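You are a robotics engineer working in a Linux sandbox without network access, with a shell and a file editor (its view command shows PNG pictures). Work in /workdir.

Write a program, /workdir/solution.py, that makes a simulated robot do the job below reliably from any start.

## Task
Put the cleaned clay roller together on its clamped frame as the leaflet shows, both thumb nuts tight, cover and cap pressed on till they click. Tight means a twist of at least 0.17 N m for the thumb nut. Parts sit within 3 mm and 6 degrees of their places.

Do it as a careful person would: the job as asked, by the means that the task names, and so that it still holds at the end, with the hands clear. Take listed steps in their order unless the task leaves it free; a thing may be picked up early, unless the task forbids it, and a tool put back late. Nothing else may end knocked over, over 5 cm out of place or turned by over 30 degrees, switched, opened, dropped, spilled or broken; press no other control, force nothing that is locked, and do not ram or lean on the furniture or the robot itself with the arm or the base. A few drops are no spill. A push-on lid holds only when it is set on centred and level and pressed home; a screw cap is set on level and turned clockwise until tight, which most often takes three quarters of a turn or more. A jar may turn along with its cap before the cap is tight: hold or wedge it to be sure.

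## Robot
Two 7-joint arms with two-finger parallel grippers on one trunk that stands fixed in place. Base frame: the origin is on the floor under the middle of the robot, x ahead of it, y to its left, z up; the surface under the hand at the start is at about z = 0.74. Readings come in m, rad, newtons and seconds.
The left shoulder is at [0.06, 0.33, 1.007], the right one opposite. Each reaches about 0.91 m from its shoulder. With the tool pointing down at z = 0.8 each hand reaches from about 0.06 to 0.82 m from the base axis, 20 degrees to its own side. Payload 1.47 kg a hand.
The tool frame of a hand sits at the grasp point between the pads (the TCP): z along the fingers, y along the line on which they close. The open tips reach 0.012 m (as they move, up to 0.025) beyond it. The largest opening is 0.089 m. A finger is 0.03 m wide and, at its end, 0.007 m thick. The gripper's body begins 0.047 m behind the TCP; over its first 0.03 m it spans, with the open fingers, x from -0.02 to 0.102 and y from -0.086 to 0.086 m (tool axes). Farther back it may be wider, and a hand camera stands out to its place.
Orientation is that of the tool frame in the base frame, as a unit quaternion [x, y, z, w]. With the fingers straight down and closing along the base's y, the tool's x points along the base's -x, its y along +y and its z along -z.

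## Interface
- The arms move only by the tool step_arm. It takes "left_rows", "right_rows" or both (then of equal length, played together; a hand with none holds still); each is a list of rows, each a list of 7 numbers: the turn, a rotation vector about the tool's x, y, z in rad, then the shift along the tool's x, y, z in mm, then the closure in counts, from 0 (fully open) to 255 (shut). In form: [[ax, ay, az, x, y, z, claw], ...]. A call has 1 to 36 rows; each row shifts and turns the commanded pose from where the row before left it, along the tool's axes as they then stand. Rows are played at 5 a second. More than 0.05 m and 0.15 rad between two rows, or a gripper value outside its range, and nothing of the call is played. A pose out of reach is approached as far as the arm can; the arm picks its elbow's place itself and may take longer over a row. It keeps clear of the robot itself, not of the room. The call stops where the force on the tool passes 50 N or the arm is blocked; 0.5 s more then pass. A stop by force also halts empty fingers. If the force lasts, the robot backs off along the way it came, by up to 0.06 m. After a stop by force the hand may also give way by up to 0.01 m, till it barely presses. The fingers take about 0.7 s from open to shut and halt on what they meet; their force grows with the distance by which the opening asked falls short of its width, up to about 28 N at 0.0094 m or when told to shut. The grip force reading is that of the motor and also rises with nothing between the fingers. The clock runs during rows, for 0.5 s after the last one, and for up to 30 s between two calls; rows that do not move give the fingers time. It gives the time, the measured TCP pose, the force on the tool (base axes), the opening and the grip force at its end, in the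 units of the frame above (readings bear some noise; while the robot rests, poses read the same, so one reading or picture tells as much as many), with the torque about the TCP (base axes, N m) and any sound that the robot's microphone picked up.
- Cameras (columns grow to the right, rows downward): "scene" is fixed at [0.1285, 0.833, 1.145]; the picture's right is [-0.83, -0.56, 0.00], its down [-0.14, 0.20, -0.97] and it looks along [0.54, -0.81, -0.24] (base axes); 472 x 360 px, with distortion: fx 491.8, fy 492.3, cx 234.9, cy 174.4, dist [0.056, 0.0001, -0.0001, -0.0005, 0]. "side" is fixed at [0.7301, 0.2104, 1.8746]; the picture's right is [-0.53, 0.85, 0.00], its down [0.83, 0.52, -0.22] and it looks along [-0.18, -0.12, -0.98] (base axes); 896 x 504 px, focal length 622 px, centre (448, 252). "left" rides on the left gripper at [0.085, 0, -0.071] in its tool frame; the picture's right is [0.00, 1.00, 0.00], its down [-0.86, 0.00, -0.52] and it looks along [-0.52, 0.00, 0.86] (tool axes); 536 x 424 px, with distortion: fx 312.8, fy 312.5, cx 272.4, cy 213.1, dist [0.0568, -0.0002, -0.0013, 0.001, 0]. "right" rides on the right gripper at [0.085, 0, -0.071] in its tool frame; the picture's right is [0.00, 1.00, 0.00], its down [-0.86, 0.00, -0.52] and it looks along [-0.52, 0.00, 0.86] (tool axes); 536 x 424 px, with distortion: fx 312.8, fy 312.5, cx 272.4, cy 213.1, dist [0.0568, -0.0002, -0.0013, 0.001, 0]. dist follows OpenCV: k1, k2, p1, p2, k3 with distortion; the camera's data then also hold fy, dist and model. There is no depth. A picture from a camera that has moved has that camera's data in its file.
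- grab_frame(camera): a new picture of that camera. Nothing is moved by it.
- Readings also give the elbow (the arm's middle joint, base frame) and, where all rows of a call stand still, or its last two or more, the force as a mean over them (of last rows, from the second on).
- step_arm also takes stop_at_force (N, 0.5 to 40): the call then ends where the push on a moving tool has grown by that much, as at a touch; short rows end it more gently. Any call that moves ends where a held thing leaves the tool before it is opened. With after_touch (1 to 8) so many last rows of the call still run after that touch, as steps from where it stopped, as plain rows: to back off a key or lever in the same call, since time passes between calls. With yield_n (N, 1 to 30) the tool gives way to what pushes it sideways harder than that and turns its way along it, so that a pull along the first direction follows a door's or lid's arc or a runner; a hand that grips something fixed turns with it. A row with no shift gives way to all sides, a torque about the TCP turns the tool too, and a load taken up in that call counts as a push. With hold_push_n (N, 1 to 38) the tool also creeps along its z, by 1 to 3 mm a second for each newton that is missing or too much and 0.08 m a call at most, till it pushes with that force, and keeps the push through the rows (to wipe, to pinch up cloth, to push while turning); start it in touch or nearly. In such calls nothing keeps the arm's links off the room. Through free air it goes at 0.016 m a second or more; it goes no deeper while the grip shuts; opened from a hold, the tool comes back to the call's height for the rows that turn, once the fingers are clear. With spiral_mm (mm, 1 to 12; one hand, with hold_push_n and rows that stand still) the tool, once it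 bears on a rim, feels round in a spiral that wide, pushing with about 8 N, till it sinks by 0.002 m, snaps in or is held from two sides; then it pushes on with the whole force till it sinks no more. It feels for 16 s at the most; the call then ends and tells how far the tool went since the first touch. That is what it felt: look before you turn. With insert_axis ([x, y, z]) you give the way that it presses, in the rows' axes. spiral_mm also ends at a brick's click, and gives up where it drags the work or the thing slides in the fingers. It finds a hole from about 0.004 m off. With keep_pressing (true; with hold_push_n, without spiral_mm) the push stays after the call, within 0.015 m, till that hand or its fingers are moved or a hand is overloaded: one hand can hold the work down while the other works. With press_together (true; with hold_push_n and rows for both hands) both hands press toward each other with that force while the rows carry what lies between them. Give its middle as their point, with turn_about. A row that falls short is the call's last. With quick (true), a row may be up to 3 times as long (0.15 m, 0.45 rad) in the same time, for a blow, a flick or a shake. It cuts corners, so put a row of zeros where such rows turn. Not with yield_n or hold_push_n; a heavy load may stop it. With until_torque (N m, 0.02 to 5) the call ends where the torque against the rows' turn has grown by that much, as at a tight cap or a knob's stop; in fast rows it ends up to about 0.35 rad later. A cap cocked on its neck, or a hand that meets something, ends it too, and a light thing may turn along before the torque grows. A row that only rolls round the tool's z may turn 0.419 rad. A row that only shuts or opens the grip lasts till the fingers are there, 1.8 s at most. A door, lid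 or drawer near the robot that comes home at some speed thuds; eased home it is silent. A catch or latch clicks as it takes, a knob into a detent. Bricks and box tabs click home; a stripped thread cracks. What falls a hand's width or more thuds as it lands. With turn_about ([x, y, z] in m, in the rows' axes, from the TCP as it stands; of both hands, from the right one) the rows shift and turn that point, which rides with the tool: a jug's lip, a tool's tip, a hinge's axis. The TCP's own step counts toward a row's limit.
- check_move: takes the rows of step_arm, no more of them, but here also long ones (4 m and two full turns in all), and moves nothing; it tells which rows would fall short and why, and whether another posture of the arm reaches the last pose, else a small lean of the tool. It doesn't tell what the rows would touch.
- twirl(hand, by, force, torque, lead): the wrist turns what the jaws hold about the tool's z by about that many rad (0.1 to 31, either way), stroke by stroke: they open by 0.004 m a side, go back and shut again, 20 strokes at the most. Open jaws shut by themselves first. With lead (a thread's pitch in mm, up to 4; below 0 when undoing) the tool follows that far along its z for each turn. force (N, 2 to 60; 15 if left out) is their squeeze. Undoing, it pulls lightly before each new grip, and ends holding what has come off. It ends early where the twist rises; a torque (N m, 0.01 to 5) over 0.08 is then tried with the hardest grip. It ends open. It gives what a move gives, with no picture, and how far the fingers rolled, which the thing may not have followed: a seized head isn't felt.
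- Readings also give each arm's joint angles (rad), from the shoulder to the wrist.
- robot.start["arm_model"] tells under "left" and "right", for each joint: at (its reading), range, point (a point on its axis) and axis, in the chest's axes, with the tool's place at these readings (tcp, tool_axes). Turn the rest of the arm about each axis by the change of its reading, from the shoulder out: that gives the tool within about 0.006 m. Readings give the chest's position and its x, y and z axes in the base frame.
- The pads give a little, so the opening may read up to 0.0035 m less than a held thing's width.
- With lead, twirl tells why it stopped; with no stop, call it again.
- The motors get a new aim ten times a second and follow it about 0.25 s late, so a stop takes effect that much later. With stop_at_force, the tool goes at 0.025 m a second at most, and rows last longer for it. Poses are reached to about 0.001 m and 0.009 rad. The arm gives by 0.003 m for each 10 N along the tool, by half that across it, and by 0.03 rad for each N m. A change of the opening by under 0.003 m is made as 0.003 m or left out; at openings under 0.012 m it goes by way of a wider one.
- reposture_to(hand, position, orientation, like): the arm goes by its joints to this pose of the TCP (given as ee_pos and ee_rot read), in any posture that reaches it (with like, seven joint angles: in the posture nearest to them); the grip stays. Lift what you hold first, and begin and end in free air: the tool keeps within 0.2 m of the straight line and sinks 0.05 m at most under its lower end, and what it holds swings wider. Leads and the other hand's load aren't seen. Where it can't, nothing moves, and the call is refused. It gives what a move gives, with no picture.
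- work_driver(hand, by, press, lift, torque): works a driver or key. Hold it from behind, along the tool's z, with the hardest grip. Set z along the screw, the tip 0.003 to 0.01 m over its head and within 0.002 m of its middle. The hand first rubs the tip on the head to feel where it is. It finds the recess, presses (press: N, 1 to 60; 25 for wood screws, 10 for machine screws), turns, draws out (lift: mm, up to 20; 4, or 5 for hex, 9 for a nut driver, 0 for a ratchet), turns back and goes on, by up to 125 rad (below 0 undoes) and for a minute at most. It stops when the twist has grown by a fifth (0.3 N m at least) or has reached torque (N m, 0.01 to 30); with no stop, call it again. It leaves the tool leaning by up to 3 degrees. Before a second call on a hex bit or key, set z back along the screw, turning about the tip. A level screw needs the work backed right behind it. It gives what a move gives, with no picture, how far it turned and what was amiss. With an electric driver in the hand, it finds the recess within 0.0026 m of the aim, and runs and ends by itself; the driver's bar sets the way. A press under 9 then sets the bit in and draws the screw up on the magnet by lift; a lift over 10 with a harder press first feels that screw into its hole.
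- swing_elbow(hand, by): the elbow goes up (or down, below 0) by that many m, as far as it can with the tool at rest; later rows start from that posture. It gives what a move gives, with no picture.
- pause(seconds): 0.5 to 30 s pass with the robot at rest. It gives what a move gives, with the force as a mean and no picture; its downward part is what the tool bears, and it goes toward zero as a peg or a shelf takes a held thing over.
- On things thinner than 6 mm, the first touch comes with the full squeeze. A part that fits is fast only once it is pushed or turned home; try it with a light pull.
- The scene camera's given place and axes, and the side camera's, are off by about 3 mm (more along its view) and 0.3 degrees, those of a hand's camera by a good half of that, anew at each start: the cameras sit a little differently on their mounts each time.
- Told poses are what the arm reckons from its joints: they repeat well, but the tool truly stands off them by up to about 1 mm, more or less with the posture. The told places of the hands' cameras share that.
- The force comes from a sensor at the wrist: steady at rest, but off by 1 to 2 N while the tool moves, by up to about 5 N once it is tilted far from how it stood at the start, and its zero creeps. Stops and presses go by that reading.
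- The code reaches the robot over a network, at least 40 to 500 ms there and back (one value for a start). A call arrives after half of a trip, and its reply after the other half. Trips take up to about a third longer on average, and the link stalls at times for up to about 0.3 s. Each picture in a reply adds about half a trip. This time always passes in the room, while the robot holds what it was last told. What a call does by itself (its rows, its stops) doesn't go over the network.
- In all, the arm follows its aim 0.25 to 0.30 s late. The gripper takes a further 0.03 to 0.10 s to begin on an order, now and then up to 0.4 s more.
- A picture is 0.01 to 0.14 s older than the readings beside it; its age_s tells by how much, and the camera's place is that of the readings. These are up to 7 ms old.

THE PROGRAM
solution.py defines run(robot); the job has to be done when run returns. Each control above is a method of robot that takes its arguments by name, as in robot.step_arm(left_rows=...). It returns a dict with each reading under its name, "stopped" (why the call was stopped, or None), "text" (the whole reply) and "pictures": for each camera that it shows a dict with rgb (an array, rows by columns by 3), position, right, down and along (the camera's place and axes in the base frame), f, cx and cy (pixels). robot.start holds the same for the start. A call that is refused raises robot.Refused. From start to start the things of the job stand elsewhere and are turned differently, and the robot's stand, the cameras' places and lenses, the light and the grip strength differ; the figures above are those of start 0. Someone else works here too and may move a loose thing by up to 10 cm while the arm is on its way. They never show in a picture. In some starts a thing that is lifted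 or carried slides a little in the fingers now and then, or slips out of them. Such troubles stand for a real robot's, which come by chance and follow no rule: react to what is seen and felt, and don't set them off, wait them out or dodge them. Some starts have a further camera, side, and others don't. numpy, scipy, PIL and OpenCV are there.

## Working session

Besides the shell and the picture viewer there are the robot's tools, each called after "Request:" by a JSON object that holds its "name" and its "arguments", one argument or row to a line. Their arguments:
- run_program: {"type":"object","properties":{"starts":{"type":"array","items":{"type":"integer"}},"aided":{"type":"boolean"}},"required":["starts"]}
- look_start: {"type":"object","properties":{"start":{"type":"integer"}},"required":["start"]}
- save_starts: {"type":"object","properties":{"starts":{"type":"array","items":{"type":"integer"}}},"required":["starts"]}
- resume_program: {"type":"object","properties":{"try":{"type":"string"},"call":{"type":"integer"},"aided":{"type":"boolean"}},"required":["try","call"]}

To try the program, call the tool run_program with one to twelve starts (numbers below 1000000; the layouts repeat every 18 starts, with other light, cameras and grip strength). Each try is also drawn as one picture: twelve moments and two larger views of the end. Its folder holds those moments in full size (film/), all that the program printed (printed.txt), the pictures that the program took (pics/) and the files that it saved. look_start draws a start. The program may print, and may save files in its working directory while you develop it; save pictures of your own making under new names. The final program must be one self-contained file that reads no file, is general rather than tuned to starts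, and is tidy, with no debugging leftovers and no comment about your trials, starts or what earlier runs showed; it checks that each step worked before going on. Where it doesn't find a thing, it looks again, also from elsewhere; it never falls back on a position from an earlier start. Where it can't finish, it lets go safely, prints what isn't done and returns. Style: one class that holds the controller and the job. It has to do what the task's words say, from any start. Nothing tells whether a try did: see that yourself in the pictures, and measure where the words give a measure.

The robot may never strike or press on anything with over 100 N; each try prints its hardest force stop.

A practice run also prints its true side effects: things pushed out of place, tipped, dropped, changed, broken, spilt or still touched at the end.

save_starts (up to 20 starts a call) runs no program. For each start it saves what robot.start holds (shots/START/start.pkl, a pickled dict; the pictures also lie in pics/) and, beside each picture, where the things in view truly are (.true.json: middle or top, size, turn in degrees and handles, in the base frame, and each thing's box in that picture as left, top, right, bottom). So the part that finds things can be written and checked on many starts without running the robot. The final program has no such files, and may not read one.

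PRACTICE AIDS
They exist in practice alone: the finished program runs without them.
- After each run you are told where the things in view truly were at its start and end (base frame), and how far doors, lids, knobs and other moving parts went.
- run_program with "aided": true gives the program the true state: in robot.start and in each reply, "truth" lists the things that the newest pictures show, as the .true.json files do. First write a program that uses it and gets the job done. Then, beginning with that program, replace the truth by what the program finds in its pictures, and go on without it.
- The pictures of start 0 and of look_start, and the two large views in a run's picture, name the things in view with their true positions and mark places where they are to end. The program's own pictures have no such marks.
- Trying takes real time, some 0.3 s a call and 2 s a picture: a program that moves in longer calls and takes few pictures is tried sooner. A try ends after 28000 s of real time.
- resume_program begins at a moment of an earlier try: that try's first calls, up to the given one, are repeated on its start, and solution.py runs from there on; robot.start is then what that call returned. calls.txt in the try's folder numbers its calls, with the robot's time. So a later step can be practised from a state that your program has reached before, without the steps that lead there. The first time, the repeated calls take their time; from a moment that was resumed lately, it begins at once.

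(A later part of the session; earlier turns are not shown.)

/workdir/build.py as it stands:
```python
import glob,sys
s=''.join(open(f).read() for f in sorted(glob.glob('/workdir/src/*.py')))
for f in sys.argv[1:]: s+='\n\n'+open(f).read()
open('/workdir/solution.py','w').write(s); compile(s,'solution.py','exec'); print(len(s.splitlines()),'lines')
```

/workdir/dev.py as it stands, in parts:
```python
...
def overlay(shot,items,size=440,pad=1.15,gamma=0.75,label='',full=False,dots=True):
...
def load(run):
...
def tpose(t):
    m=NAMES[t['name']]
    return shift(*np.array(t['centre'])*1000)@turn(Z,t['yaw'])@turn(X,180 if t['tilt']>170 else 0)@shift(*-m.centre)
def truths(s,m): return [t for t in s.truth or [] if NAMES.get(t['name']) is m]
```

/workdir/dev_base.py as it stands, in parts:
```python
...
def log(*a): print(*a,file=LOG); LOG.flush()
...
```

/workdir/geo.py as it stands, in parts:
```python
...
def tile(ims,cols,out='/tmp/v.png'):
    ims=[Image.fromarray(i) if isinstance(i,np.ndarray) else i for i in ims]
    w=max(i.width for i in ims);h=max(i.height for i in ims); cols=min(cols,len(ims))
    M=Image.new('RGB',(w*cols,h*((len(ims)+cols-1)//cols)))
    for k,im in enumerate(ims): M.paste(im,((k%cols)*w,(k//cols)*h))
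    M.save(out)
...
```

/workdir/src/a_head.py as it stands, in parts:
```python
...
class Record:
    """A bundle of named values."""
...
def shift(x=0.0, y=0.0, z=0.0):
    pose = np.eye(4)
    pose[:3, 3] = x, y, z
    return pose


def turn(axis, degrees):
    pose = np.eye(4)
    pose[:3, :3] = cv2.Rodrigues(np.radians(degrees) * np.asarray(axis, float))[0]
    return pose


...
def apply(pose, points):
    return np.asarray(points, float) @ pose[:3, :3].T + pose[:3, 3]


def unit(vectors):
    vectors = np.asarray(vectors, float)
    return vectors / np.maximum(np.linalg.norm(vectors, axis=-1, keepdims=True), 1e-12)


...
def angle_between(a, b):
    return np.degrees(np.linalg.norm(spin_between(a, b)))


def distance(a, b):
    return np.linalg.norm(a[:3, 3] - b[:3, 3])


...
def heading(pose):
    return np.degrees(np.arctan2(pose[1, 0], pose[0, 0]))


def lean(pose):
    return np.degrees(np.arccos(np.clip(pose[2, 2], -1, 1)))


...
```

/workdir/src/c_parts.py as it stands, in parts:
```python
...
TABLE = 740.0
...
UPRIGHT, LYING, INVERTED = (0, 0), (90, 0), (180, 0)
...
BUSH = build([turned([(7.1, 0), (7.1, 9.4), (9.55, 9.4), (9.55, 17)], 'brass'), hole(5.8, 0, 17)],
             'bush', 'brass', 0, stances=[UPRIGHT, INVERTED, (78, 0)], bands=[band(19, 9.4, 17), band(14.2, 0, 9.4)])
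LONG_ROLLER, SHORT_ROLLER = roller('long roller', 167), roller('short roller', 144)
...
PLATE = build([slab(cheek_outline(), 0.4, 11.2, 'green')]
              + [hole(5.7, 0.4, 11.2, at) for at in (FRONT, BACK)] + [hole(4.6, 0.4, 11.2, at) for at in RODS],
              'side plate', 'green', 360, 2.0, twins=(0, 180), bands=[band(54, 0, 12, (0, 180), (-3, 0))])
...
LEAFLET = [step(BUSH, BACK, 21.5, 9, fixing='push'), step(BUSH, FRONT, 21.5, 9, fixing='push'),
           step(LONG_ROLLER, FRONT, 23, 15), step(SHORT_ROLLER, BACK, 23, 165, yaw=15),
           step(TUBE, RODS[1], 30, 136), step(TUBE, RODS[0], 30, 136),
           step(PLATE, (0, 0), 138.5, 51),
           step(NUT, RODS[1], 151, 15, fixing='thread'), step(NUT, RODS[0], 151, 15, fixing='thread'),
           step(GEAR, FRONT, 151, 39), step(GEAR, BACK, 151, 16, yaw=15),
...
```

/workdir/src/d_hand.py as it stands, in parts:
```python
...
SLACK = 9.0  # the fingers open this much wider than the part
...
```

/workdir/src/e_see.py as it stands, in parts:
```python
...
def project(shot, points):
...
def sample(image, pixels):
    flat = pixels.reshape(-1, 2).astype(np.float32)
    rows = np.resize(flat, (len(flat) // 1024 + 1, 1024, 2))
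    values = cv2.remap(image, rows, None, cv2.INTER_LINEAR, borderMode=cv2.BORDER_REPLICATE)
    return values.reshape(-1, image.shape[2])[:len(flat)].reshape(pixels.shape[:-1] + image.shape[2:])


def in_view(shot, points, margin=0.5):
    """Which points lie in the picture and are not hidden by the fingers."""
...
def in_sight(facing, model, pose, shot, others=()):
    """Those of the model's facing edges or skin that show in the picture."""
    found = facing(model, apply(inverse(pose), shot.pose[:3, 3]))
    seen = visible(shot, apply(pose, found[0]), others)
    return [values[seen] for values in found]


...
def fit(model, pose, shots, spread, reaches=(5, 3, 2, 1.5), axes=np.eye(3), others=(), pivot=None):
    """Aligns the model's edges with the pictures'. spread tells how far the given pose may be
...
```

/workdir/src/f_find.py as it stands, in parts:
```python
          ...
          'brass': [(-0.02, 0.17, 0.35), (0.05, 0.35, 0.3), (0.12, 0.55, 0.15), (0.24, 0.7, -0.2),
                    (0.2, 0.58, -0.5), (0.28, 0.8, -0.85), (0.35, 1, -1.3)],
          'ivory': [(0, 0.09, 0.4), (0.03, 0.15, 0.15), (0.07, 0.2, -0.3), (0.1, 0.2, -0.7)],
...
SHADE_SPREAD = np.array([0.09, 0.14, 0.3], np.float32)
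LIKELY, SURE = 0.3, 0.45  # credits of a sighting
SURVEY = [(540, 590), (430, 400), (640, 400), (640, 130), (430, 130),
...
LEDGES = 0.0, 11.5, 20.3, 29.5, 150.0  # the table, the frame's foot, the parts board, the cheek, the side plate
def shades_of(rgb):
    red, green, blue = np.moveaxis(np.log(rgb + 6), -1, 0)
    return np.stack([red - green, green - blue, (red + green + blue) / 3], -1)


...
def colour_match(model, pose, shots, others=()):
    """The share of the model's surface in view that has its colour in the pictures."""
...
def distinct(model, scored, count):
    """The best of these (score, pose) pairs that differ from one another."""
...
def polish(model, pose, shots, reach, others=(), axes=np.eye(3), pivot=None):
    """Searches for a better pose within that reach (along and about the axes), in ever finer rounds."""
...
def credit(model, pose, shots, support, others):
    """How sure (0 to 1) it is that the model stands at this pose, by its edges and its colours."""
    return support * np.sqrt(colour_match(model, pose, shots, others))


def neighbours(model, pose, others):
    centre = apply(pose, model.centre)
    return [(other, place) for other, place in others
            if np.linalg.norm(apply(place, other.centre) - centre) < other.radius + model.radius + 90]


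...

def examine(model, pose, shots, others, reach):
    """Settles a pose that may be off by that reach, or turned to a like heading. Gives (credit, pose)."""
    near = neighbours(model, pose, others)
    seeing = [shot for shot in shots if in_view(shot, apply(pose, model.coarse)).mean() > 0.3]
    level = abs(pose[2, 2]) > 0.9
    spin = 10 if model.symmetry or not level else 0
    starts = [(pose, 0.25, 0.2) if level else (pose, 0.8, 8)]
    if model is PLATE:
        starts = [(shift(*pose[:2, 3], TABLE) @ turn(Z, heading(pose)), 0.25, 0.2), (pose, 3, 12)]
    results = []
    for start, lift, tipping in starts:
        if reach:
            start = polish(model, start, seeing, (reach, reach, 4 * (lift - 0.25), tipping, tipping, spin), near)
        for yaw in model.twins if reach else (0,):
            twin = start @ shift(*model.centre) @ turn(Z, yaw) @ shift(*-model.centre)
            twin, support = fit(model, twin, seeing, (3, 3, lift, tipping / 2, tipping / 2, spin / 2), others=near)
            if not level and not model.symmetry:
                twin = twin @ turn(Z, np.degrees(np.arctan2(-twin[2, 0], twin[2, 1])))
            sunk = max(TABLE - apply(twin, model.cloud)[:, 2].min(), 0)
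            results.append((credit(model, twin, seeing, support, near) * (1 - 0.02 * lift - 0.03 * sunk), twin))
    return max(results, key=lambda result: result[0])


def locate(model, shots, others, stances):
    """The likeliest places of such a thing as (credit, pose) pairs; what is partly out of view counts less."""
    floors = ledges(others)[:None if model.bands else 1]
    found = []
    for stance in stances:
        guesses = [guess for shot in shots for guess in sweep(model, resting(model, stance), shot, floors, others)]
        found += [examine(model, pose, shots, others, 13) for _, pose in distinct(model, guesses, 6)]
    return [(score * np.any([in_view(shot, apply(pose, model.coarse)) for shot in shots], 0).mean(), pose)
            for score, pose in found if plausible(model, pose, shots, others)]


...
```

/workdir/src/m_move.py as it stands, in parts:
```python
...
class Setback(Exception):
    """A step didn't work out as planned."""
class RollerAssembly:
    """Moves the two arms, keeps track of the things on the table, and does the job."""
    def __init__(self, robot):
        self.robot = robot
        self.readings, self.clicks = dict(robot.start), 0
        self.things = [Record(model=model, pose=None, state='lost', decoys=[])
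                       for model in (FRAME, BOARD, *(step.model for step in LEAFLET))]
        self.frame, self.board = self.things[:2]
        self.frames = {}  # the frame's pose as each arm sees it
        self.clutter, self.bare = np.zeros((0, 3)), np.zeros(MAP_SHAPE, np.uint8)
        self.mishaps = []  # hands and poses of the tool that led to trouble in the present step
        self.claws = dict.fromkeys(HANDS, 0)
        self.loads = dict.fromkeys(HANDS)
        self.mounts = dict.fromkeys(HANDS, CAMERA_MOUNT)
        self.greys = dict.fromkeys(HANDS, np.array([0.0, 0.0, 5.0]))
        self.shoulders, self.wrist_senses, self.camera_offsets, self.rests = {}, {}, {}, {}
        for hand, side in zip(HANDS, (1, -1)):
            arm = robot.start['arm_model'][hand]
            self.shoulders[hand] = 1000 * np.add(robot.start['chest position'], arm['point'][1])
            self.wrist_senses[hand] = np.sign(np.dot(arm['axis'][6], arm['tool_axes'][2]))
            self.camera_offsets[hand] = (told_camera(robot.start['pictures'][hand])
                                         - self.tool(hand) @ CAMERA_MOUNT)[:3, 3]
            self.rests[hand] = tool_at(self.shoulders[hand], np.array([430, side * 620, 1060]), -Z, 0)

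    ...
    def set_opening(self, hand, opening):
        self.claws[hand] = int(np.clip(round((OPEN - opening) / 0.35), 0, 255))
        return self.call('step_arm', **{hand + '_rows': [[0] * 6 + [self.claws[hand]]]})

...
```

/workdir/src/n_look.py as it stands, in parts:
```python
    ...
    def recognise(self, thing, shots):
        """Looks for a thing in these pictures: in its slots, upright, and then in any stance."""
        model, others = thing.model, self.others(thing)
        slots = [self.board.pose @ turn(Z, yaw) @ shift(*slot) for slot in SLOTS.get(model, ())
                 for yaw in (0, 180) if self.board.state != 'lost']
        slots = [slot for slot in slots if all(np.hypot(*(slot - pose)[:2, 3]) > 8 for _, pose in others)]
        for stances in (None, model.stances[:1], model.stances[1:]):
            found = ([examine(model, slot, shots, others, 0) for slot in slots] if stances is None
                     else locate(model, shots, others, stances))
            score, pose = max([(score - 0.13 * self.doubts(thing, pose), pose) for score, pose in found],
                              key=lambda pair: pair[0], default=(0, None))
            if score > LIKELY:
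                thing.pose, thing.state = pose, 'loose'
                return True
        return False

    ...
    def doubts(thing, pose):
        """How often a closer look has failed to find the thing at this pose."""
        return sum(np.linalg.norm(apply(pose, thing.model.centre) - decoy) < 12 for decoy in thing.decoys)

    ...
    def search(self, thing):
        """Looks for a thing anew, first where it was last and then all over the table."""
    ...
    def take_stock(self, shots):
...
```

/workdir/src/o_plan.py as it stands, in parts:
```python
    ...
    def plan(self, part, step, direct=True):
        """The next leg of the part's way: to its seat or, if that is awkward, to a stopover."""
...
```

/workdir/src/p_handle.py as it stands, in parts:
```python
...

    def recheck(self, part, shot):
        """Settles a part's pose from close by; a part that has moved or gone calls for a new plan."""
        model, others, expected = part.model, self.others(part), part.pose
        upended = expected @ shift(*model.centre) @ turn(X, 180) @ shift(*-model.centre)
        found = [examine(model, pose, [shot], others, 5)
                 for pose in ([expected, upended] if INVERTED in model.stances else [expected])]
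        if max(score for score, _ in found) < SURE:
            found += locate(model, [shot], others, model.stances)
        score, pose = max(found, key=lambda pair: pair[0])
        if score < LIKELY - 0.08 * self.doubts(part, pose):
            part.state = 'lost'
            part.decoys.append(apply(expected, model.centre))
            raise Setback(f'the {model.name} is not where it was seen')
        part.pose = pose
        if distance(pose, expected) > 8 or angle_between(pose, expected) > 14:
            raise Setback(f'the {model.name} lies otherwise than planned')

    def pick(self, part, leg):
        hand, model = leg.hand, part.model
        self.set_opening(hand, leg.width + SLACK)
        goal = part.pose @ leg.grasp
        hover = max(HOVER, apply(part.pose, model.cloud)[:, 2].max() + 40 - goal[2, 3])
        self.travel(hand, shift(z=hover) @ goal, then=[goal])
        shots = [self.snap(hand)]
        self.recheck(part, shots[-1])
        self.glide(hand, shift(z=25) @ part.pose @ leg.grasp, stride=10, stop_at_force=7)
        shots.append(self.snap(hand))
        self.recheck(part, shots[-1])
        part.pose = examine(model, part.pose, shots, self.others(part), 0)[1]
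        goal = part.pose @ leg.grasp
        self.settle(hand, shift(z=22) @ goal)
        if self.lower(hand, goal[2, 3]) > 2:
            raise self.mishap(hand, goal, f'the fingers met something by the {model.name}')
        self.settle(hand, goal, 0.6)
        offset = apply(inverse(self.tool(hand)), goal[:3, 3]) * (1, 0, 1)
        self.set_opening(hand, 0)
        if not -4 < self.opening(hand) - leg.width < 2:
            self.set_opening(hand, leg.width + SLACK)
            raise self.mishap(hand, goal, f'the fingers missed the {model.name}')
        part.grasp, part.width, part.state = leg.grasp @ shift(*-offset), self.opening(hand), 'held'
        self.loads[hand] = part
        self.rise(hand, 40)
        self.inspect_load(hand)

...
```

```bash
cd /workdir && grep -E "=====|!!|found|recheck|plan|snap|examine" runs/014_start0/log.txt | sed -n '/t 166.2/,/t 375/p' | awk '/examine/{c++; if(c>2) next} !/examine/{c=0} {print}' | sed -E 's/  +/ /g' | cut -c1-130 | head -60
```

```text
===== 0 bush lost t 166.2
#65 snap 12 left bush
 found bush [553.77 134.05 751.5 ] ERR [-0.25 -1.97 -0. ] yaw 0.0 lean 0.1 true tilt 180 foot 12
 plan left 4.2 final w 19 tilt [0, 0] yaw [-30, 60] 5s
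#69 snap 13 left bush
 examine 0.20 [557.2 133.31 759.97] yaw -0 lean 0
 examine 0.28 [553.28 135.25 760.02] yaw 0 lean 180
 !! recheck the bush is not where it was seen
===== 0 bush lost t 184.5
#72 snap 14 left bush
 found bush [553.68 135.1 751.51] ERR [-0.35 -0.9 0.01] yaw 0.0 lean 0.2 true tilt 180 foot 12
 plan left 3.6 final w 19 tilt [0, 0] yaw [-30, 60] 3s
#76 snap 15 left bush
 examine 0.22 [555.49 134.24 760. ] yaw -0 lean 0
 examine 0.27 [553.34 135.31 760.02] yaw 0 lean 180
 !! recheck the bush lies otherwise than planned
===== 0 bush loose t 201.9
 plan right 6.0 stop [437.69 136.31 753.57] lean 105 w 14.2 tilt [15, 60] yaw [-180, -45] 18s
#83 snap 16 right bush
 examine 0.19 [551.56 135.52 760.03] yaw 0 lean 180
 examine 0.21 [550.22 135.53 760.04] yaw 0 lean 0
 !! recheck the bush is not where it was seen
===== 0 bush lost t 240.5
#89 snap 17 left bush
 found bush [554.81 135.85 769.5 ] ERR [ 0.8 -0.17 18. ] yaw 0.0 lean 0.2 true tilt 180 foot 12
 plan left 3.3 final w 19 tilt [0, 0] yaw [-30, 60] 3s
#93 snap 18 left bush
 examine 0.15 [559.75 133.71 778. ] yaw 0 lean 0
 examine 0.23 [560.03 131.62 777.97] yaw 0 lean 180
 !! recheck the bush lies otherwise than planned
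===== 0 bush loose t 273.4
 plan right 6.0 stop [437.69 136.31 753.57] lean 105 w 14.2 tilt [15, 60] yaw [180, -45] 16s
#100 snap 19 right bush
 examine 0.18 [551.48 135.14 760.02] yaw -0 lean 180
 examine 0.22 [550.16 135.25 760.03] yaw -0 lean 0
 !! recheck the bush lies otherwise than planned
===== 0 bush loose t 310.7
 plan left 3.3 final w 19 tilt [0, 0] yaw [-75, 60] 5s
#107 snap 20 left bush
 examine 0.26 [554.03 136.32 760.04] yaw -0 lean 0
 examine 0.26 [552.5 138.24 760.02] yaw 0 lean 180
 !! recheck the bush lies otherwise than planned
===== 0 bush loose t 336.9
 plan right 6.0 stop [437.69 136.31 753.57] lean 105 w 14.2 tilt [15, 60] yaw [180, -45] 16s
#114 snap 21 right bush
 examine 0.21 [553.48 134.73 760.01] yaw 0 lean 180
 examine 0.22 [550.26 135.23 760.01] yaw 0 lean 0
 !! recheck the bush lies otherwise than planned
===== 0 bush loose t 375.8
```

```bash
cd /workdir && cat > /tmp/v.py <<'E'
import sys; sys.path.insert(0,'/workdir')
from dev import *
S=load('014_start0'); ims=[]
for k in (12,13,14,16,19,20):
    s=S[k]; t=min(truths(s,BUSH),key=lambda t:abs(t['centre'][1]-.135)); P=tpose(t)
    P2,sup=fit(BUSH,P,[s],(2,2,.3,.1,.1,0))
    ims+= [overlay(s,[(BUSH,P2)],300,2.2,label=f'{k} sup {sup:.2f} col {colour_match(BUSH,P2,[s]):.2f}',dots=False),overlay(s,[(BUSH,P2)],300,2.2)]
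    p,c=in_sight(facing_skin,BUSH,P2,s); sh=shades_of(sample(s.rgb,project(s,apply(P2,p))))-s.grey
    print(k,s.grey,np.percentile(sh,[20,50,80],axis=0).round(2).tolist())
tile(ims,4)
E
python3 /tmp/v.py; grep -n "def tile" -A10 geo.py
```

```text
12 [0.09058915 0.0888559  4.95970188] [[0.13, 0.56, -0.24], [0.18, 0.61, -0.09], [0.23, 0.66, 0.01]]
13 [0.10615586 0.10257819 4.79949357] [[0.29, 0.72, -1.99], [0.39, 0.85, -1.01], [0.68, 1.11, -0.61]]
14 [0.09358442 0.09040482 4.94502356] [[0.05, 0.35, -0.11], [0.07, 0.43, 0.1], [0.19, 0.55, 0.22]]
16 [0.22032178 0.1668976  4.79860703] [[0.33, 0.83, -1.24], [0.43, 1.06, -1.01], [0.52, 1.39, -0.71]]
19 [0.22022005 0.16719306 4.80052557] [[0.33, 0.86, -1.26], [0.43, 1.03, -1.0], [0.52, 1.4, -0.71]]
20 [0.0954855  0.09434306 4.98862504] [[0.15, 0.59, -1.57], [0.35, 0.89, -0.66], [0.54, 1.26, 0.02]]
34:def tile(ims,cols,out='/tmp/v.png'):
35-    ims=[Image.fromarray(i) if isinstance(i,np.ndarray) else i for i in ims]
36-    w=max(i.width for i in ims);h=max(i.height for i in ims); cols=min(cols,len(ims))
37-    M=Image.new('RGB',(w*cols,h*((len(ims)+cols-1)//cols)))
38-    for k,im in enumerate(ims): M.paste(im,((k%cols)*w,(k//cols)*h))
39-    M.save(out)
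40-def tri(cams,uvs):
41-    A=np.zeros((3,3));b=np.zeros(3)
42-    for c,uv in zip(cams,uvs):
43-        d=c.ray(uv)[0]; M=np.eye(3)-np.outer(d,d); A+=M; b+=M@c.t
44-    P=np.linalg.solve(A,b)
```

View /tmp/v.png

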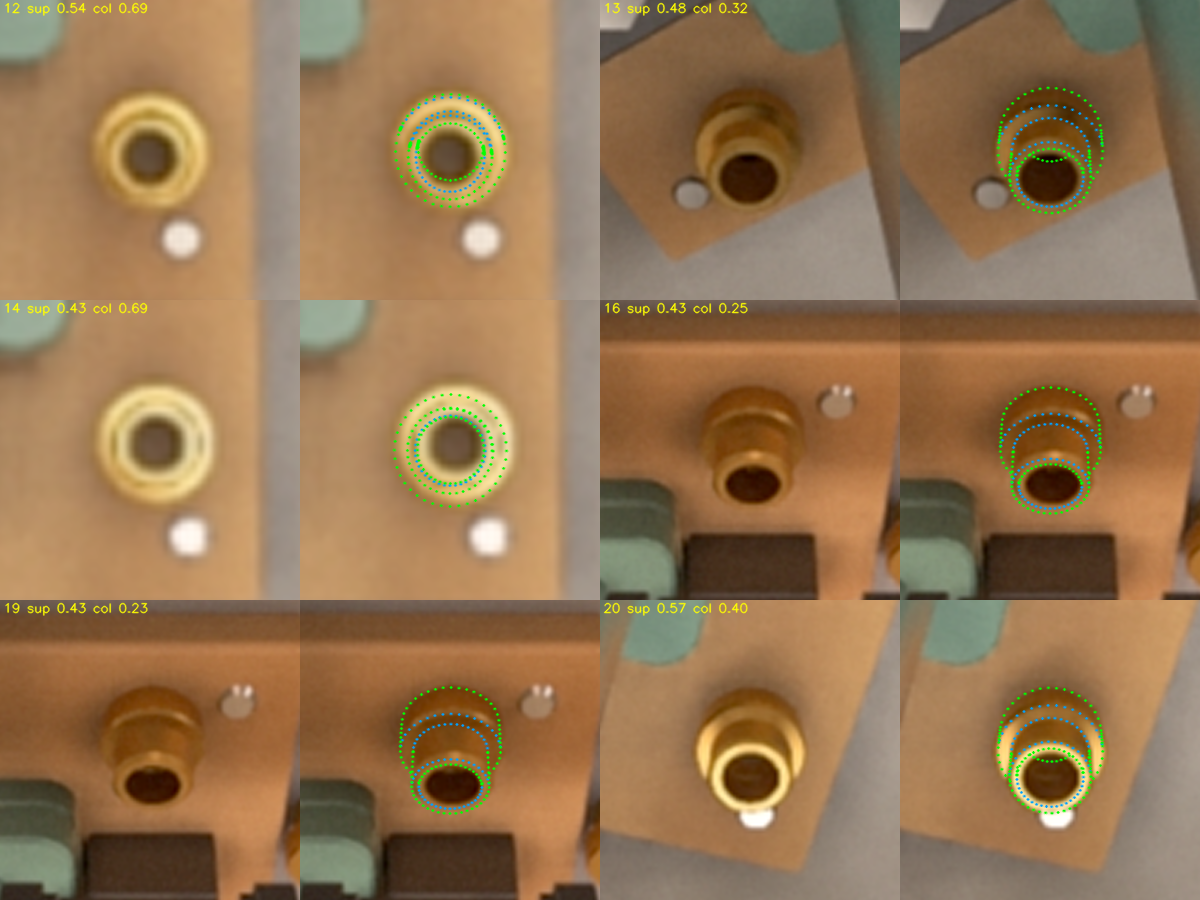

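```bash
cd /workdir && cat > ed.py <<'E'
def sub(p,a,b,n=1):
    s=open(p).read(); assert s.count(a)>=1,(p,a); open(p,'w').write(s.replace(a,b) if n==0 else s.replace(a,b,n))
def between(p,a,b,new):
    s=open(p).read(); i=s.index(a); j=s.index(b,i+1) if b else len(s); open(p,'w').write(s[:i]+new+s[j:])
c='src/c_parts.py'; d='src/d_hand.py'; e='src/e_see.py'; f='src/f_find.py'; m='src/m_move.py'; h='src/p_handle.py'; n='src/n_look.py'; o='src/o_plan.py'; q='src/q_job.py'
E
python3 - <<'E'
from ed import *
sub(f,"(0.2, 0.58, -0.5), (0.28, 0.8, -0.85), (0.35, 1, -1.3)],","(0.2, 0.58, -0.5), (0.28, 0.8, -0.85), (0.35, 1, -1.3), (0.43, 1.05, -0.9), (0.52, 1.35, -0.7)],")
sub(c,"stances=[UPRIGHT, INVERTED, (78, 0)], bands","stances=[UPRIGHT, INVERTED, (75, 0), LYING],\n             bands")
between(f,"def examine(","def locate(",'''def grounded(model, pose, eye):
    """The pose moved along the line of sight until the model's lowest point is on the nearest ledge."""
    gaps = apply(pose, model.cloud)[:, 2].min() - TABLE - np.array(LEDGES)
    ray = apply(pose, model.centre) - eye
    return shift(*-ray / ray[2] * np.clip(min(gaps, key=abs), -6, 6)) @ pose


def examine(model, pose, shots, others, reach):
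    """Settles a pose that may be off by that reach, or turned to a like heading. Gives (credit, pose)."""
    near = neighbours(model, pose, others)
    seeing = [shot for shot in shots if in_view(shot, apply(pose, model.coarse)).mean() > 0.3]
    if not seeing:
        return 0.0, pose
    level = abs(pose[2, 2]) > 0.9
    spin = 10 if model.symmetry or not level else 0
    starts = [(pose, 0.25, 0.2) if level else (pose, 0.4, 8)]
    if model is PLATE:
        starts = [(shift(*pose[:2, 3], TABLE) @ turn(Z, heading(pose)), 0.25, 0.2), (pose, 3, 12)]
    results = []
    for start, lift, tipping in starts:
        if reach:
            start = polish(model, start, seeing, (reach, reach, 4 * (lift - 0.25), tipping, tipping, spin), near)
        for yaw in model.twins if reach else (0,):
            twin = start @ shift(*model.centre) @ turn(Z, yaw) @ shift(*-model.centre)
            for _ in range(1 if level else 2):
                twin = twin if level else grounded(model, twin, seeing[-1].pose[:3, 3])
                twin, support = fit(model, twin, seeing, (3, 3, lift, tipping / 2, tipping / 2, spin / 2), others=near)
            if not level and not model.symmetry:
                twin = twin @ turn(Z, np.degrees(np.arctan2(-twin[2, 0], twin[2, 1])))
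            sunk = max(TABLE - apply(twin, model.cloud)[:, 2].min(), 0)
            results.append((credit(model, twin, seeing, support, near) * (1 - 0.02 * lift - 0.03 * sunk), twin))
    return max(results, key=lambda result: result[0])


''')
sub(m,"state='lost', decoys=[])","state='lost', views=[], decoys=[])")
sub(n,"""                thing.pose, thing.state = pose, 'loose'
""","""                thing.pose, thing.state = pose, 'loose'
                thing.views = [shot for shot in shots if in_view(shot, apply(pose, model.coarse)).all()]
""")
between(h,"    def recheck(","    def pick(",'''    def recheck(self, part, shot):
        """Settles a part's pose from close by, where earlier views of it decide between like poses.
        A part that has moved or gone calls for a new plan."""
        model, others, expected = part.model, self.others(part), part.pose
        upended = expected @ shift(*model.centre) @ turn(X, 180) @ shift(*-model.centre)
        found = [examine(model, pose, [shot], others, 5)
                 for pose in ([expected, upended] if INVERTED in model.stances else [expected])]
        if max(score for score, _ in found) < SURE:
            found += locate(model, [shot], others, model.stances)
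        found = distinct(model, found, 5)
        rivals = [pair for pair in found if pair[0] >= 0.7 * found[0][0]]
        earlier = part.views[-3:] if len(rivals) > 1 else []
        score, pose = max(rivals, key=lambda pair: pair[0] + sum(examine(model, pair[1], [view], others, 3)[0]
                                                                 for view in earlier))
        if score < DOUBTFUL - 0.05 * self.doubts(part, pose):
            part.state = 'lost'
            part.decoys.append(apply(expected, model.centre))
            raise Setback(f'the {model.name} is not where it was seen')
        moved = np.linalg.norm(apply(pose, model.centre) - apply(expected, model.centre))
        part.pose, part.views = pose, [*part.views, shot] if moved < 25 else [shot]
        if moved > 8 or angle_between(pose, expected) > 14:
            raise Setback(f'the {model.name} lies otherwise than planned')

''')
sub(f,"LIKELY, SURE = 0.3, 0.45","DOUBTFUL, LIKELY, SURE = 0.25, 0.3, 0.45")
sub(h,"""        self.loads[hand] = part
""","""        self.loads[hand], part.views = part, []
""")
E
cat > t_re.py <<'E'
# offline replay of recheck on logged shots
from dev import *
import sys,re,time
run=sys.argv[1]; S=load(run)
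job=RollerAssembly(Record(start=pickle.load(open('/workdir/shots/0/start.pkl','rb'))))
job.search=lambda t:None; job.take_stock(S[:10])
L=open(f'runs/{run}/log.txt').read().split('\n')
part=None
for i,l in enumerate(L):
    mm=re.match(r'#\d+ snap (\d+) ',l)
    if not mm or int(mm[1])<10: continue
    s=S[int(mm[1])]; nxt=L[i+1]
    model=[st.model for st in LEAFLET if st.model.name==s.tag]
    if not model: continue
    model=model[0]
    if 'found' in nxt:
        p=np.array(re.search(r'\[(.*?)\]',nxt)[1].split(),float)
        if part is None or part.model is not model: part=min([t for t in job.things if t.model is model],key=lambda t:np.linalg.norm(t.pose[:3,3]-p))
        ok=job.recognise(part,[s]); r=f'search {ok}'
    elif 'examine' in nxt:
        p=np.array(re.search(r'\[(.*?)\]',nxt)[1].split(),float)
        part=min([t for t in job.things if t.model is model],key=lambda t:np.linalg.norm(t.pose[:3,3]-p))
        try: job.recheck(part,s); r='ok'
        except Setback as e: r=str(e)[-14:]
    else:
        if part: part.views=[]
        continue
    T=truths(s,model)
    if not T: continue
    t=min(T,key=lambda t:np.linalg.norm(np.array(t['centre'])*1000-apply(part.pose,model.centre)))
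    print(mm[1],r,(apply(part.pose,model.centre)-np.array(t['centre'])*1000).round(1),f"{lean(part.pose):.0f}/{t['tilt']} {examine(model,part.pose,[s],job.others(part),0)[0]:.2f}",end=' | ')
print()
E
export OMP_NUM_THREADS=1; (python3 t_re.py 014_start17 > /tmp/a.txt 2>&1 &); python3 t_re.py 014_start0; sleep 45; cat /tmp/a.txt
```

```text
10 ok [ 0.4 -0.6  0.1] 0/0 0.43 | 11 ok [ 0.6 -0.5  0.3] 0/0 0.43 | 12 search True [-0.1 -1.9 -0. ] 0/180 0.49 | 13 ok [ 0.6 -1.5 -0. ] 0/180 0.25 | 14 search True [-0.2 -0.8  0. ] 0/180 0.52 | 15 re it was seen [-0.2 -0.8  0. ] 0/180 0.22 | 16 ok [-4.2 -0.2  0. ] 0/180 0.27 | 17 search True [-0.2 -0.8  0. ] 0/180 0.52 | 18 ok [ 0.9 -1.5 -0. ] 0/180 0.26 | 19 ok [-4.2 -0.6  0. ] 0/180 0.27 | 20 e than planned [-0.3 -0.4  0. ] 180/180 0.41 | 21 ok [-1.  -1.1  0. ] 180/180 0.27 | 22 ok [-0.1 -0.6  0. ] 180/180 0.37 | 23 ok [-0.8 -1.2  0. ] 180/180 0.28 | 24 ok [-2.8 -0.2  0.1] 180/180 0.30 | 25 search True [ 0.3 -2.7 18. ] 0/180 0.36 | 26 e than planned [ 0.7 -0.7 -0. ] 180/180 0.38 | 27 ok [-0.3 -0.3 -0. ] 180/180 0.28 | 28 ok [-0.2 -0.4  0.4] 0/0 0.54 | 29 ok [-0.2 -0.6  0.3] 0/0 0.47 | 30 search True [ 1.9 -1.2  0.5] 0/180 0.51 | 31 ok [ 0.1 -0.5 -0. ] 180/180 0.40 | 
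19 ok [0.5 1.3 0.1] 0/0 0.50 | 20 ok [ 0.   1.5 -0.3] 0/0 0.65 | 21 ok [0.5 1.4 0.4] 0/0 0.52 | 22 ok [0.4 1.5 0.5] 0/0 0.48 | 23 search True [ 0.1 -2.2 -0.9] 77/74 0.36 | 24 ok [ 0.4  0.5 -0.7] 72/74 0.50 | 25 ok [ 0.3  0.4 -0.6] 71/74 0.46 | 26 search True [ 0.  -2.5 -0.5] 91/90 0.41 | 27 ok [ 1.3  0.7 -0.6] 85/90 0.42 | 28 ok [ 1.3  0.9 -0.4] 89/90 0.38 | 29 search True [-0.  -1.5 -0.9] 90/90 0.37 | 30 ok [ 1.3  1.1 -0.7] 86/90 0.41 | 31 ok [ 1.2  1.4 -0.8] 83/90 0.41 | 34 search True [-3.2 -0.4  0.5] 0/180 0.35 | 35 ok [1.3 1.5 0.5] 0/180 0.27 | 48 search True [-282.7 -808.8    1.9] 93/180 0.33 | 49 re it was seen [-282.7 -808.8    1.9] 93/180 0.09 | 50 ok [-0.9 -0.8  0.5] 0/0 0.54 | 51 ok [-0.9 -0.5  0.5] 0/0 0.52 | 55 search True [ 0.7 -3.7 -1.5] 0/90 0.34 | 56 e than planned [ 0.6 -0.1 -0.5] 89/90 0.38 | 57 ok [ 0.2 -0.4 -0.5] 88/90 0.52 | 58 ok [ 0.2 -0.2 -0.6] 88/90 0.50 | 62 search True [ 0.6 -3.4 -1.5] 0/90 0.35 | 63 e than planned [ 0.   1.6 -0.6] 82/90 0.39 | 64 ok [ 0.   0.2 -0.6] 88/90 0.49 | 65 ok [ 0.1 -0.1 -0.2] 85/90 0.45 | 70 search True [-3.1 -0.3  0.5] 0/180 0.33 | 71 ok [ 1.  -0.2  0.5] 0/180 0.33 | 72 e than planned [-3.   3.5  0.5] 180/180 0.34 | 78 search False [-3.   3.5  0.5] 180/180 0.00 | 79 e than planned [-1.3510e+02 -1.0778e+03 -3.0000e-01] 91/90 0.32 | 80 re it was seen [-1.3510e+02 -1.0778e+03 -3.0000e-01] 91/90 0.05 | 84 search True [-285.9 -794.4    1.6] 91/180 0.33 | 85 re it was seen [-285.9 -794.4    1.6] 91/180 0.00 | 
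```

```bash
cd /workdir && cat > /tmp/v.py <<'E'
import sys; sys.path.insert(0,'/workdir')
from dev import *
ims=[]
for run,ks in (('014_start17',(35,71,72)),('014_start0',(13,16)),('014_start7',(12,))):
  S=load(run)
  for k in ks:
    s=S[k]; t=min(truths(s,BUSH),key=lambda t:-t['tilt']); P=tpose(t)
    U=P@shift(*BUSH.centre)@turn(X,180)@shift(*-BUSH.centre)
    a,Pa=examine(BUSH,P,[s],[],5); b,Pb=examine(BUSH,U,[s],[],5)
    ims+= [overlay(s,[(BUSH,Pa)],200,1.6,label=f'{k}',dots=False),overlay(s,[(BUSH,Pa)],200,1.6,label=f'inv {a:.2f} c{colour_match(BUSH,Pa,[s]):.2f}'),overlay(s,[(BUSH,Pb)],200,1.6,label=f'up {b:.2f} c{colour_match(BUSH,Pb,[s]):.2f}')]
tile(ims,6)
E
python3 /tmp/v.py
```

```text
(no output)
```

View /tmp/v.png

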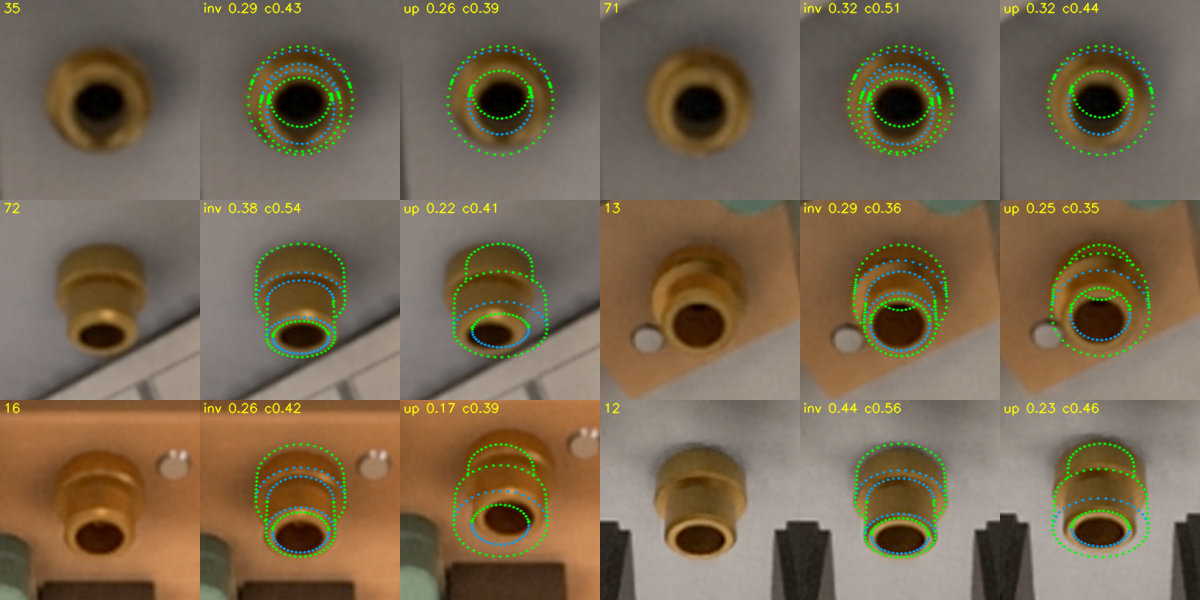

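```bash
cd /workdir && python3 - <<'E'
from ed import *
between(h,"    def recheck(","    def pick(",'''    def recheck(self, part, shot):
        """Settles a part's pose from close by; a part that has moved or gone calls for a new plan."""
        model, others, expected = part.model, self.others(part), part.pose
        upended = expected @ shift(*model.centre) @ turn(X, 180) @ shift(*-model.centre)
        found = [examine(model, pose, [shot], others, 5)
                 for pose in ([expected, upended] if INVERTED in model.stances else [expected])]
        if max(score for score, _ in found) < SURE:
            found += locate(model, [shot], others, model.stances)
        found = distinct(model, found, 5)
        views = [*part.views[-3:], shot]

        def merit(pose):
            """Decides between like poses: slanting views tell most, and a grip that missed counts against one."""
            slants = [1.1 - unit(view.pose[:3, 3] - pose[:3, 3])[2] ** 2 for view in views]
            misses = sum(distance(pose, miss) < 7 and pose[:3, 2] @ miss[:3, 2] > 0.85 for miss in part.misses)
            return np.dot(slants, [examine(model, pose, [view], others, 3)[0] for view in views]) * 0.6 ** misses

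        rivals = [pair for pair in found if pair[0] >= 0.7 * found[0][0]]
        score, pose = max(rivals, key=lambda pair: merit(pair[1])) if len(rivals) > 1 else found[0]
        if score < DOUBTFUL - 0.05 * self.doubts(part, pose):
            part.state = 'lost'
            part.decoys.append(apply(expected, model.centre))
            raise Setback(f'the {model.name} is not where it was seen')
        moved = np.linalg.norm(apply(pose, model.centre) - apply(expected, model.centre))
        part.pose, part.views = pose, views if moved < 25 else [shot]
        if moved > 8 or angle_between(pose, expected) > 14:
            raise Setback(f'the {model.name} lies otherwise than planned')

''')
sub(m,"views=[], decoys=[])","views=[], decoys=[], misses=[])")
sub(h,"""            self.set_opening(hand, leg.width + SLACK)
            raise self.mishap""","""            self.set_opening(hand, leg.width + SLACK)
            part.misses.append(part.pose)
            raise self.mishap""")
sub(h,"self.loads[hand], part.views = part, []","self.loads[hand], part.views, part.misses = part, [], []")
sub(f,"DOUBTFUL, LIKELY, SURE = 0.25,","DOUBTFUL, LIKELY, SURE = 0.22,")
E
export OMP_NUM_THREADS=1; python3 t_re.py 014_start0; python3 build.py dev_base.py dev_log.py
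```

```text
10 e than planned [ 3.7 -0.6  2. ] 52/0 0.44 | 11 e than planned [ 0.8 -0.5  0.2] 0/0 0.43 | 12 search True [-0.1 -1.9 -0. ] 0/180 0.49 | 13 e than planned [-0.3 -0.8  0. ] 180/180 0.29 | 14 search True [-0.2 -0.8  0. ] 0/180 0.52 | 15 e than planned [-0.4 -0.7  0. ] 180/180 0.29 | 16 ok [-3.  0.  0.] 180/180 0.27 | 17 search True [-0.2 -0.8  0. ] 0/180 0.52 | 18 e than planned [-0.3 -0.9  0. ] 180/180 0.33 | 19 e than planned [ 72.6 -43.1  13.7] 95/0 0.35 | 20 ok [ 0.2 -0.8  0.3] 0/0 0.35 | 21 ok [-1.2 -0.6  0.3] 0/0 0.45 | 22 ok [ 0.3 -0.8  0.3] 0/0 0.50 | 23 ok [-1.5 -0.8  0.4] 0/0 0.44 | 24 ok [-1.3 -0.4  0.4] 0/0 0.47 | 25 search True [ 0.5 -1.   0. ] 0/180 0.48 | 26 e than planned [ 0.6 -0.7  0.5] 0/0 0.53 | 27 ok [-1.7 -0.   0.5] 0/0 0.49 | 28 ok [-0.1 -0.2  0.5] 0/0 0.54 | 29 ok [-0.1 -0.3  0.5] 0/0 0.47 | 30 search True [0.9 0.  0. ] 0/180 0.55 | 31 e than planned [ 0.7 -0.5  0.5] 180/180 0.43 | 
1676 lines
```

Request:
{"name": "run_program", "arguments": {
  "starts": [7,0],
  "aided": true
}}

```text
start 7: the program ran to its end; ended at 1289 s after 488 calls; force stops 0; side effects: none; picture: runs/015_start7/film.png
truly, at the start (base frame, m): roller bush middle [0.557, 0.101, 0.748], turned 157.0 degrees; long roller middle [0.508, 0.167, 0.83], turned -65.0 degrees; roller gear middle [0.419, -0.354, 0.748], turned -41.0 degrees; roller bush middle [0.28, 0.129, 0.748], turned 1.0 degrees; short roller middle [0.48, 0.228, 0.818], turned -65.0 degrees; roller gear middle [0.541, -0.47, 0.748], turned 64.0 degrees; spacer tube middle [0.452, 0.289, 0.815], turned -65.0 degrees; spacer tube middle [0.361, 0.247, 0.815], turned -65.0 degrees; roller side plate middle [0.516, -0.228, 0.746], turned -177.0 degrees; roller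 hand crank middle [0.627, -0.016, 0.761], turned -73.0 degrees; thumb nut middle [0.379, 0.026, 0.748], turned -177.0 degrees; thumb nut middle [0.469, -0.313, 0.748], turned -9.0 degrees; gear cover middle [0.401, -0.432, 0.75], turned -88.0 degrees; shaft cap middle [0.335, -0.027, 0.748], turned 155.0 degrees; roller parts board middle [0.435, 0.205, 0.76], turned -65.0 degrees; cheek rest middle [0.56, -0.335, 0.746], turned -90.0 degrees
truly, at the end (base frame, m): roller bush middle [0.507, -0.107, 0.769], turned 75.0 degrees; long roller middle [0.483, -0.107, 0.847], turned -92.0 degrees; roller gear middle [0.483, -0.107, 0.899], turned -91.0 degrees; roller bush middle [0.482, -0.107, 0.77], turned 150.0 degrees; short roller middle [0.507, -0.107, 0.835], turned 106.0 degrees; roller gear middle [0.508, -0.107, 0.899], turned 104.0 degrees; spacer tube middle [0.482, 0.002, 0.824], turned -45.0 degrees; spacer tube middle [0.508, -0.052, 0.824], turned -135.0 degrees; roller side plate middle [0.495, -0.056, 0.885], turned -90.0 degrees; roller hand crank middle [0.482, -0.133, 0.933], turned -92.0 degrees; thumb nut middle [0.508, -0.052, 0.899], turned 115.0 degrees; thumb nut middle [0.482, 0.002, 0.899], turned 177.0 degrees; gear cover middle [0.495, -0.107, 0.901], turned -90.0 degrees; shaft cap middle [0.483, -0.106, 0.93], turned -40.0 degrees; wrapped clay bar middle [0.385, -0.76, 0.749], turned -82.0 degrees; candle packet middle [0.495, -0.76, 0.749], turned -100.0 degrees
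bush: the bush lies otherwise than planned
bush: the bush lies otherwise than planned
bush: the bush lies otherwise than planned
bush: the bush lies otherwise than planned
The clay roller is put together.

start 0: the program ran to its end; ended at 489 s after 199 calls; force stops 0; side effects: none; picture: runs/015_start0/film.png
truly, at the start (base frame, m): roller bush middle [0.552, 0.102, 0.76], turned -6.0 degrees; long roller middle [0.681, 0.303, 0.83], turned -87.0 degrees; roller gear middle [0.441, -0.059, 0.748], turned 142.0 degrees; roller bush middle [0.591, 0.176, 0.748], turned -121.0 degrees; short roller middle [0.677, 0.37, 0.818], turned -87.0 degrees; roller gear middle [0.376, 0.053, 0.748], turned 137.0 degrees; spacer tube middle [0.673, 0.437, 0.815], turned -87.0 degrees; spacer tube middle [0.573, 0.431, 0.815], turned -87.0 degrees; roller side plate middle [0.806, -0.219, 0.746], turned 154.0 degrees; roller hand crank middle [0.637, -0.121, 0.761], turned -136.0 degrees; thumb nut middle [0.516, -0.161, 0.748], turned -40.0 degrees; thumb nut middle [0.693, 0.131, 0.748], turned 160.0 degrees; gear cover middle [0.431, -0.361, 0.75], turned -80.0 degrees; shaft cap middle [0.481, -0.219, 0.748], turned -44.0 degrees; roller parts board middle [0.627, 0.365, 0.76], turned -87.0 degrees
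truly, at the end (base frame, m): roller bush middle [0.607, -0.007, 0.769], turned 0.0 degrees; long roller middle [0.583, -0.006, 0.847], turned 179.0 degrees; roller gear middle [0.441, -0.059, 0.748], turned 142.0 degrees; roller bush middle [0.583, -0.007, 0.769], turned -30.0 degrees; short roller middle [0.607, -0.007, 0.835], turned 12.0 degrees; roller gear middle [0.376, 0.053, 0.748], turned 137.0 degrees; spacer tube middle [0.582, 0.102, 0.824], turned -150.0 degrees; spacer tube middle [0.608, 0.048, 0.824], turned -90.0 degrees; roller side plate middle [0.806, -0.219, 0.746], turned 154.0 degrees; roller hand crank middle [0.637, -0.121, 0.761], turned -136.0 degrees; thumb nut middle [0.516, -0.161, 0.748], turned -40.0 degrees; thumb nut middle [0.693, 0.131, 0.748], turned 160.0 degrees; gear cover middle [0.431, -0.361, 0.75], turned -80.0 degrees; shaft cap middle [0.481, -0.219, 0.748], turned -44.0 degrees; wrapped clay bar middle [0.485, -0.66, 0.749], turned -82.0 degrees; candle packet middle [0.595, -0.66, 0.749], turned -100.0 degrees
side plate: the side plate is out of reach
side plate: the side plate is out of reach
side plate: the side plate is out of reach
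side plate: the side plate is out of reach
side plate: the side plate is out of reach
side plate: the side plate is out of reach
side plate: the side plate is out of reach
side plate: the side plate is out of reach
side plate: the side plate is out of reach
side plate: the side plate is out of reach
side plate: the side plate is out of reach
side plate: the side plate is out of reach
side plate: the side plate is out of reach
side plate: the side plate is out of reach
side plate: the side plate is out of reach
side plate: the side plate is out of reach
Stopped: the side plate could not be fitted. Not fitted: side plate, thumb nut, thumb nut, gear, gear, cover, crank, cap
```

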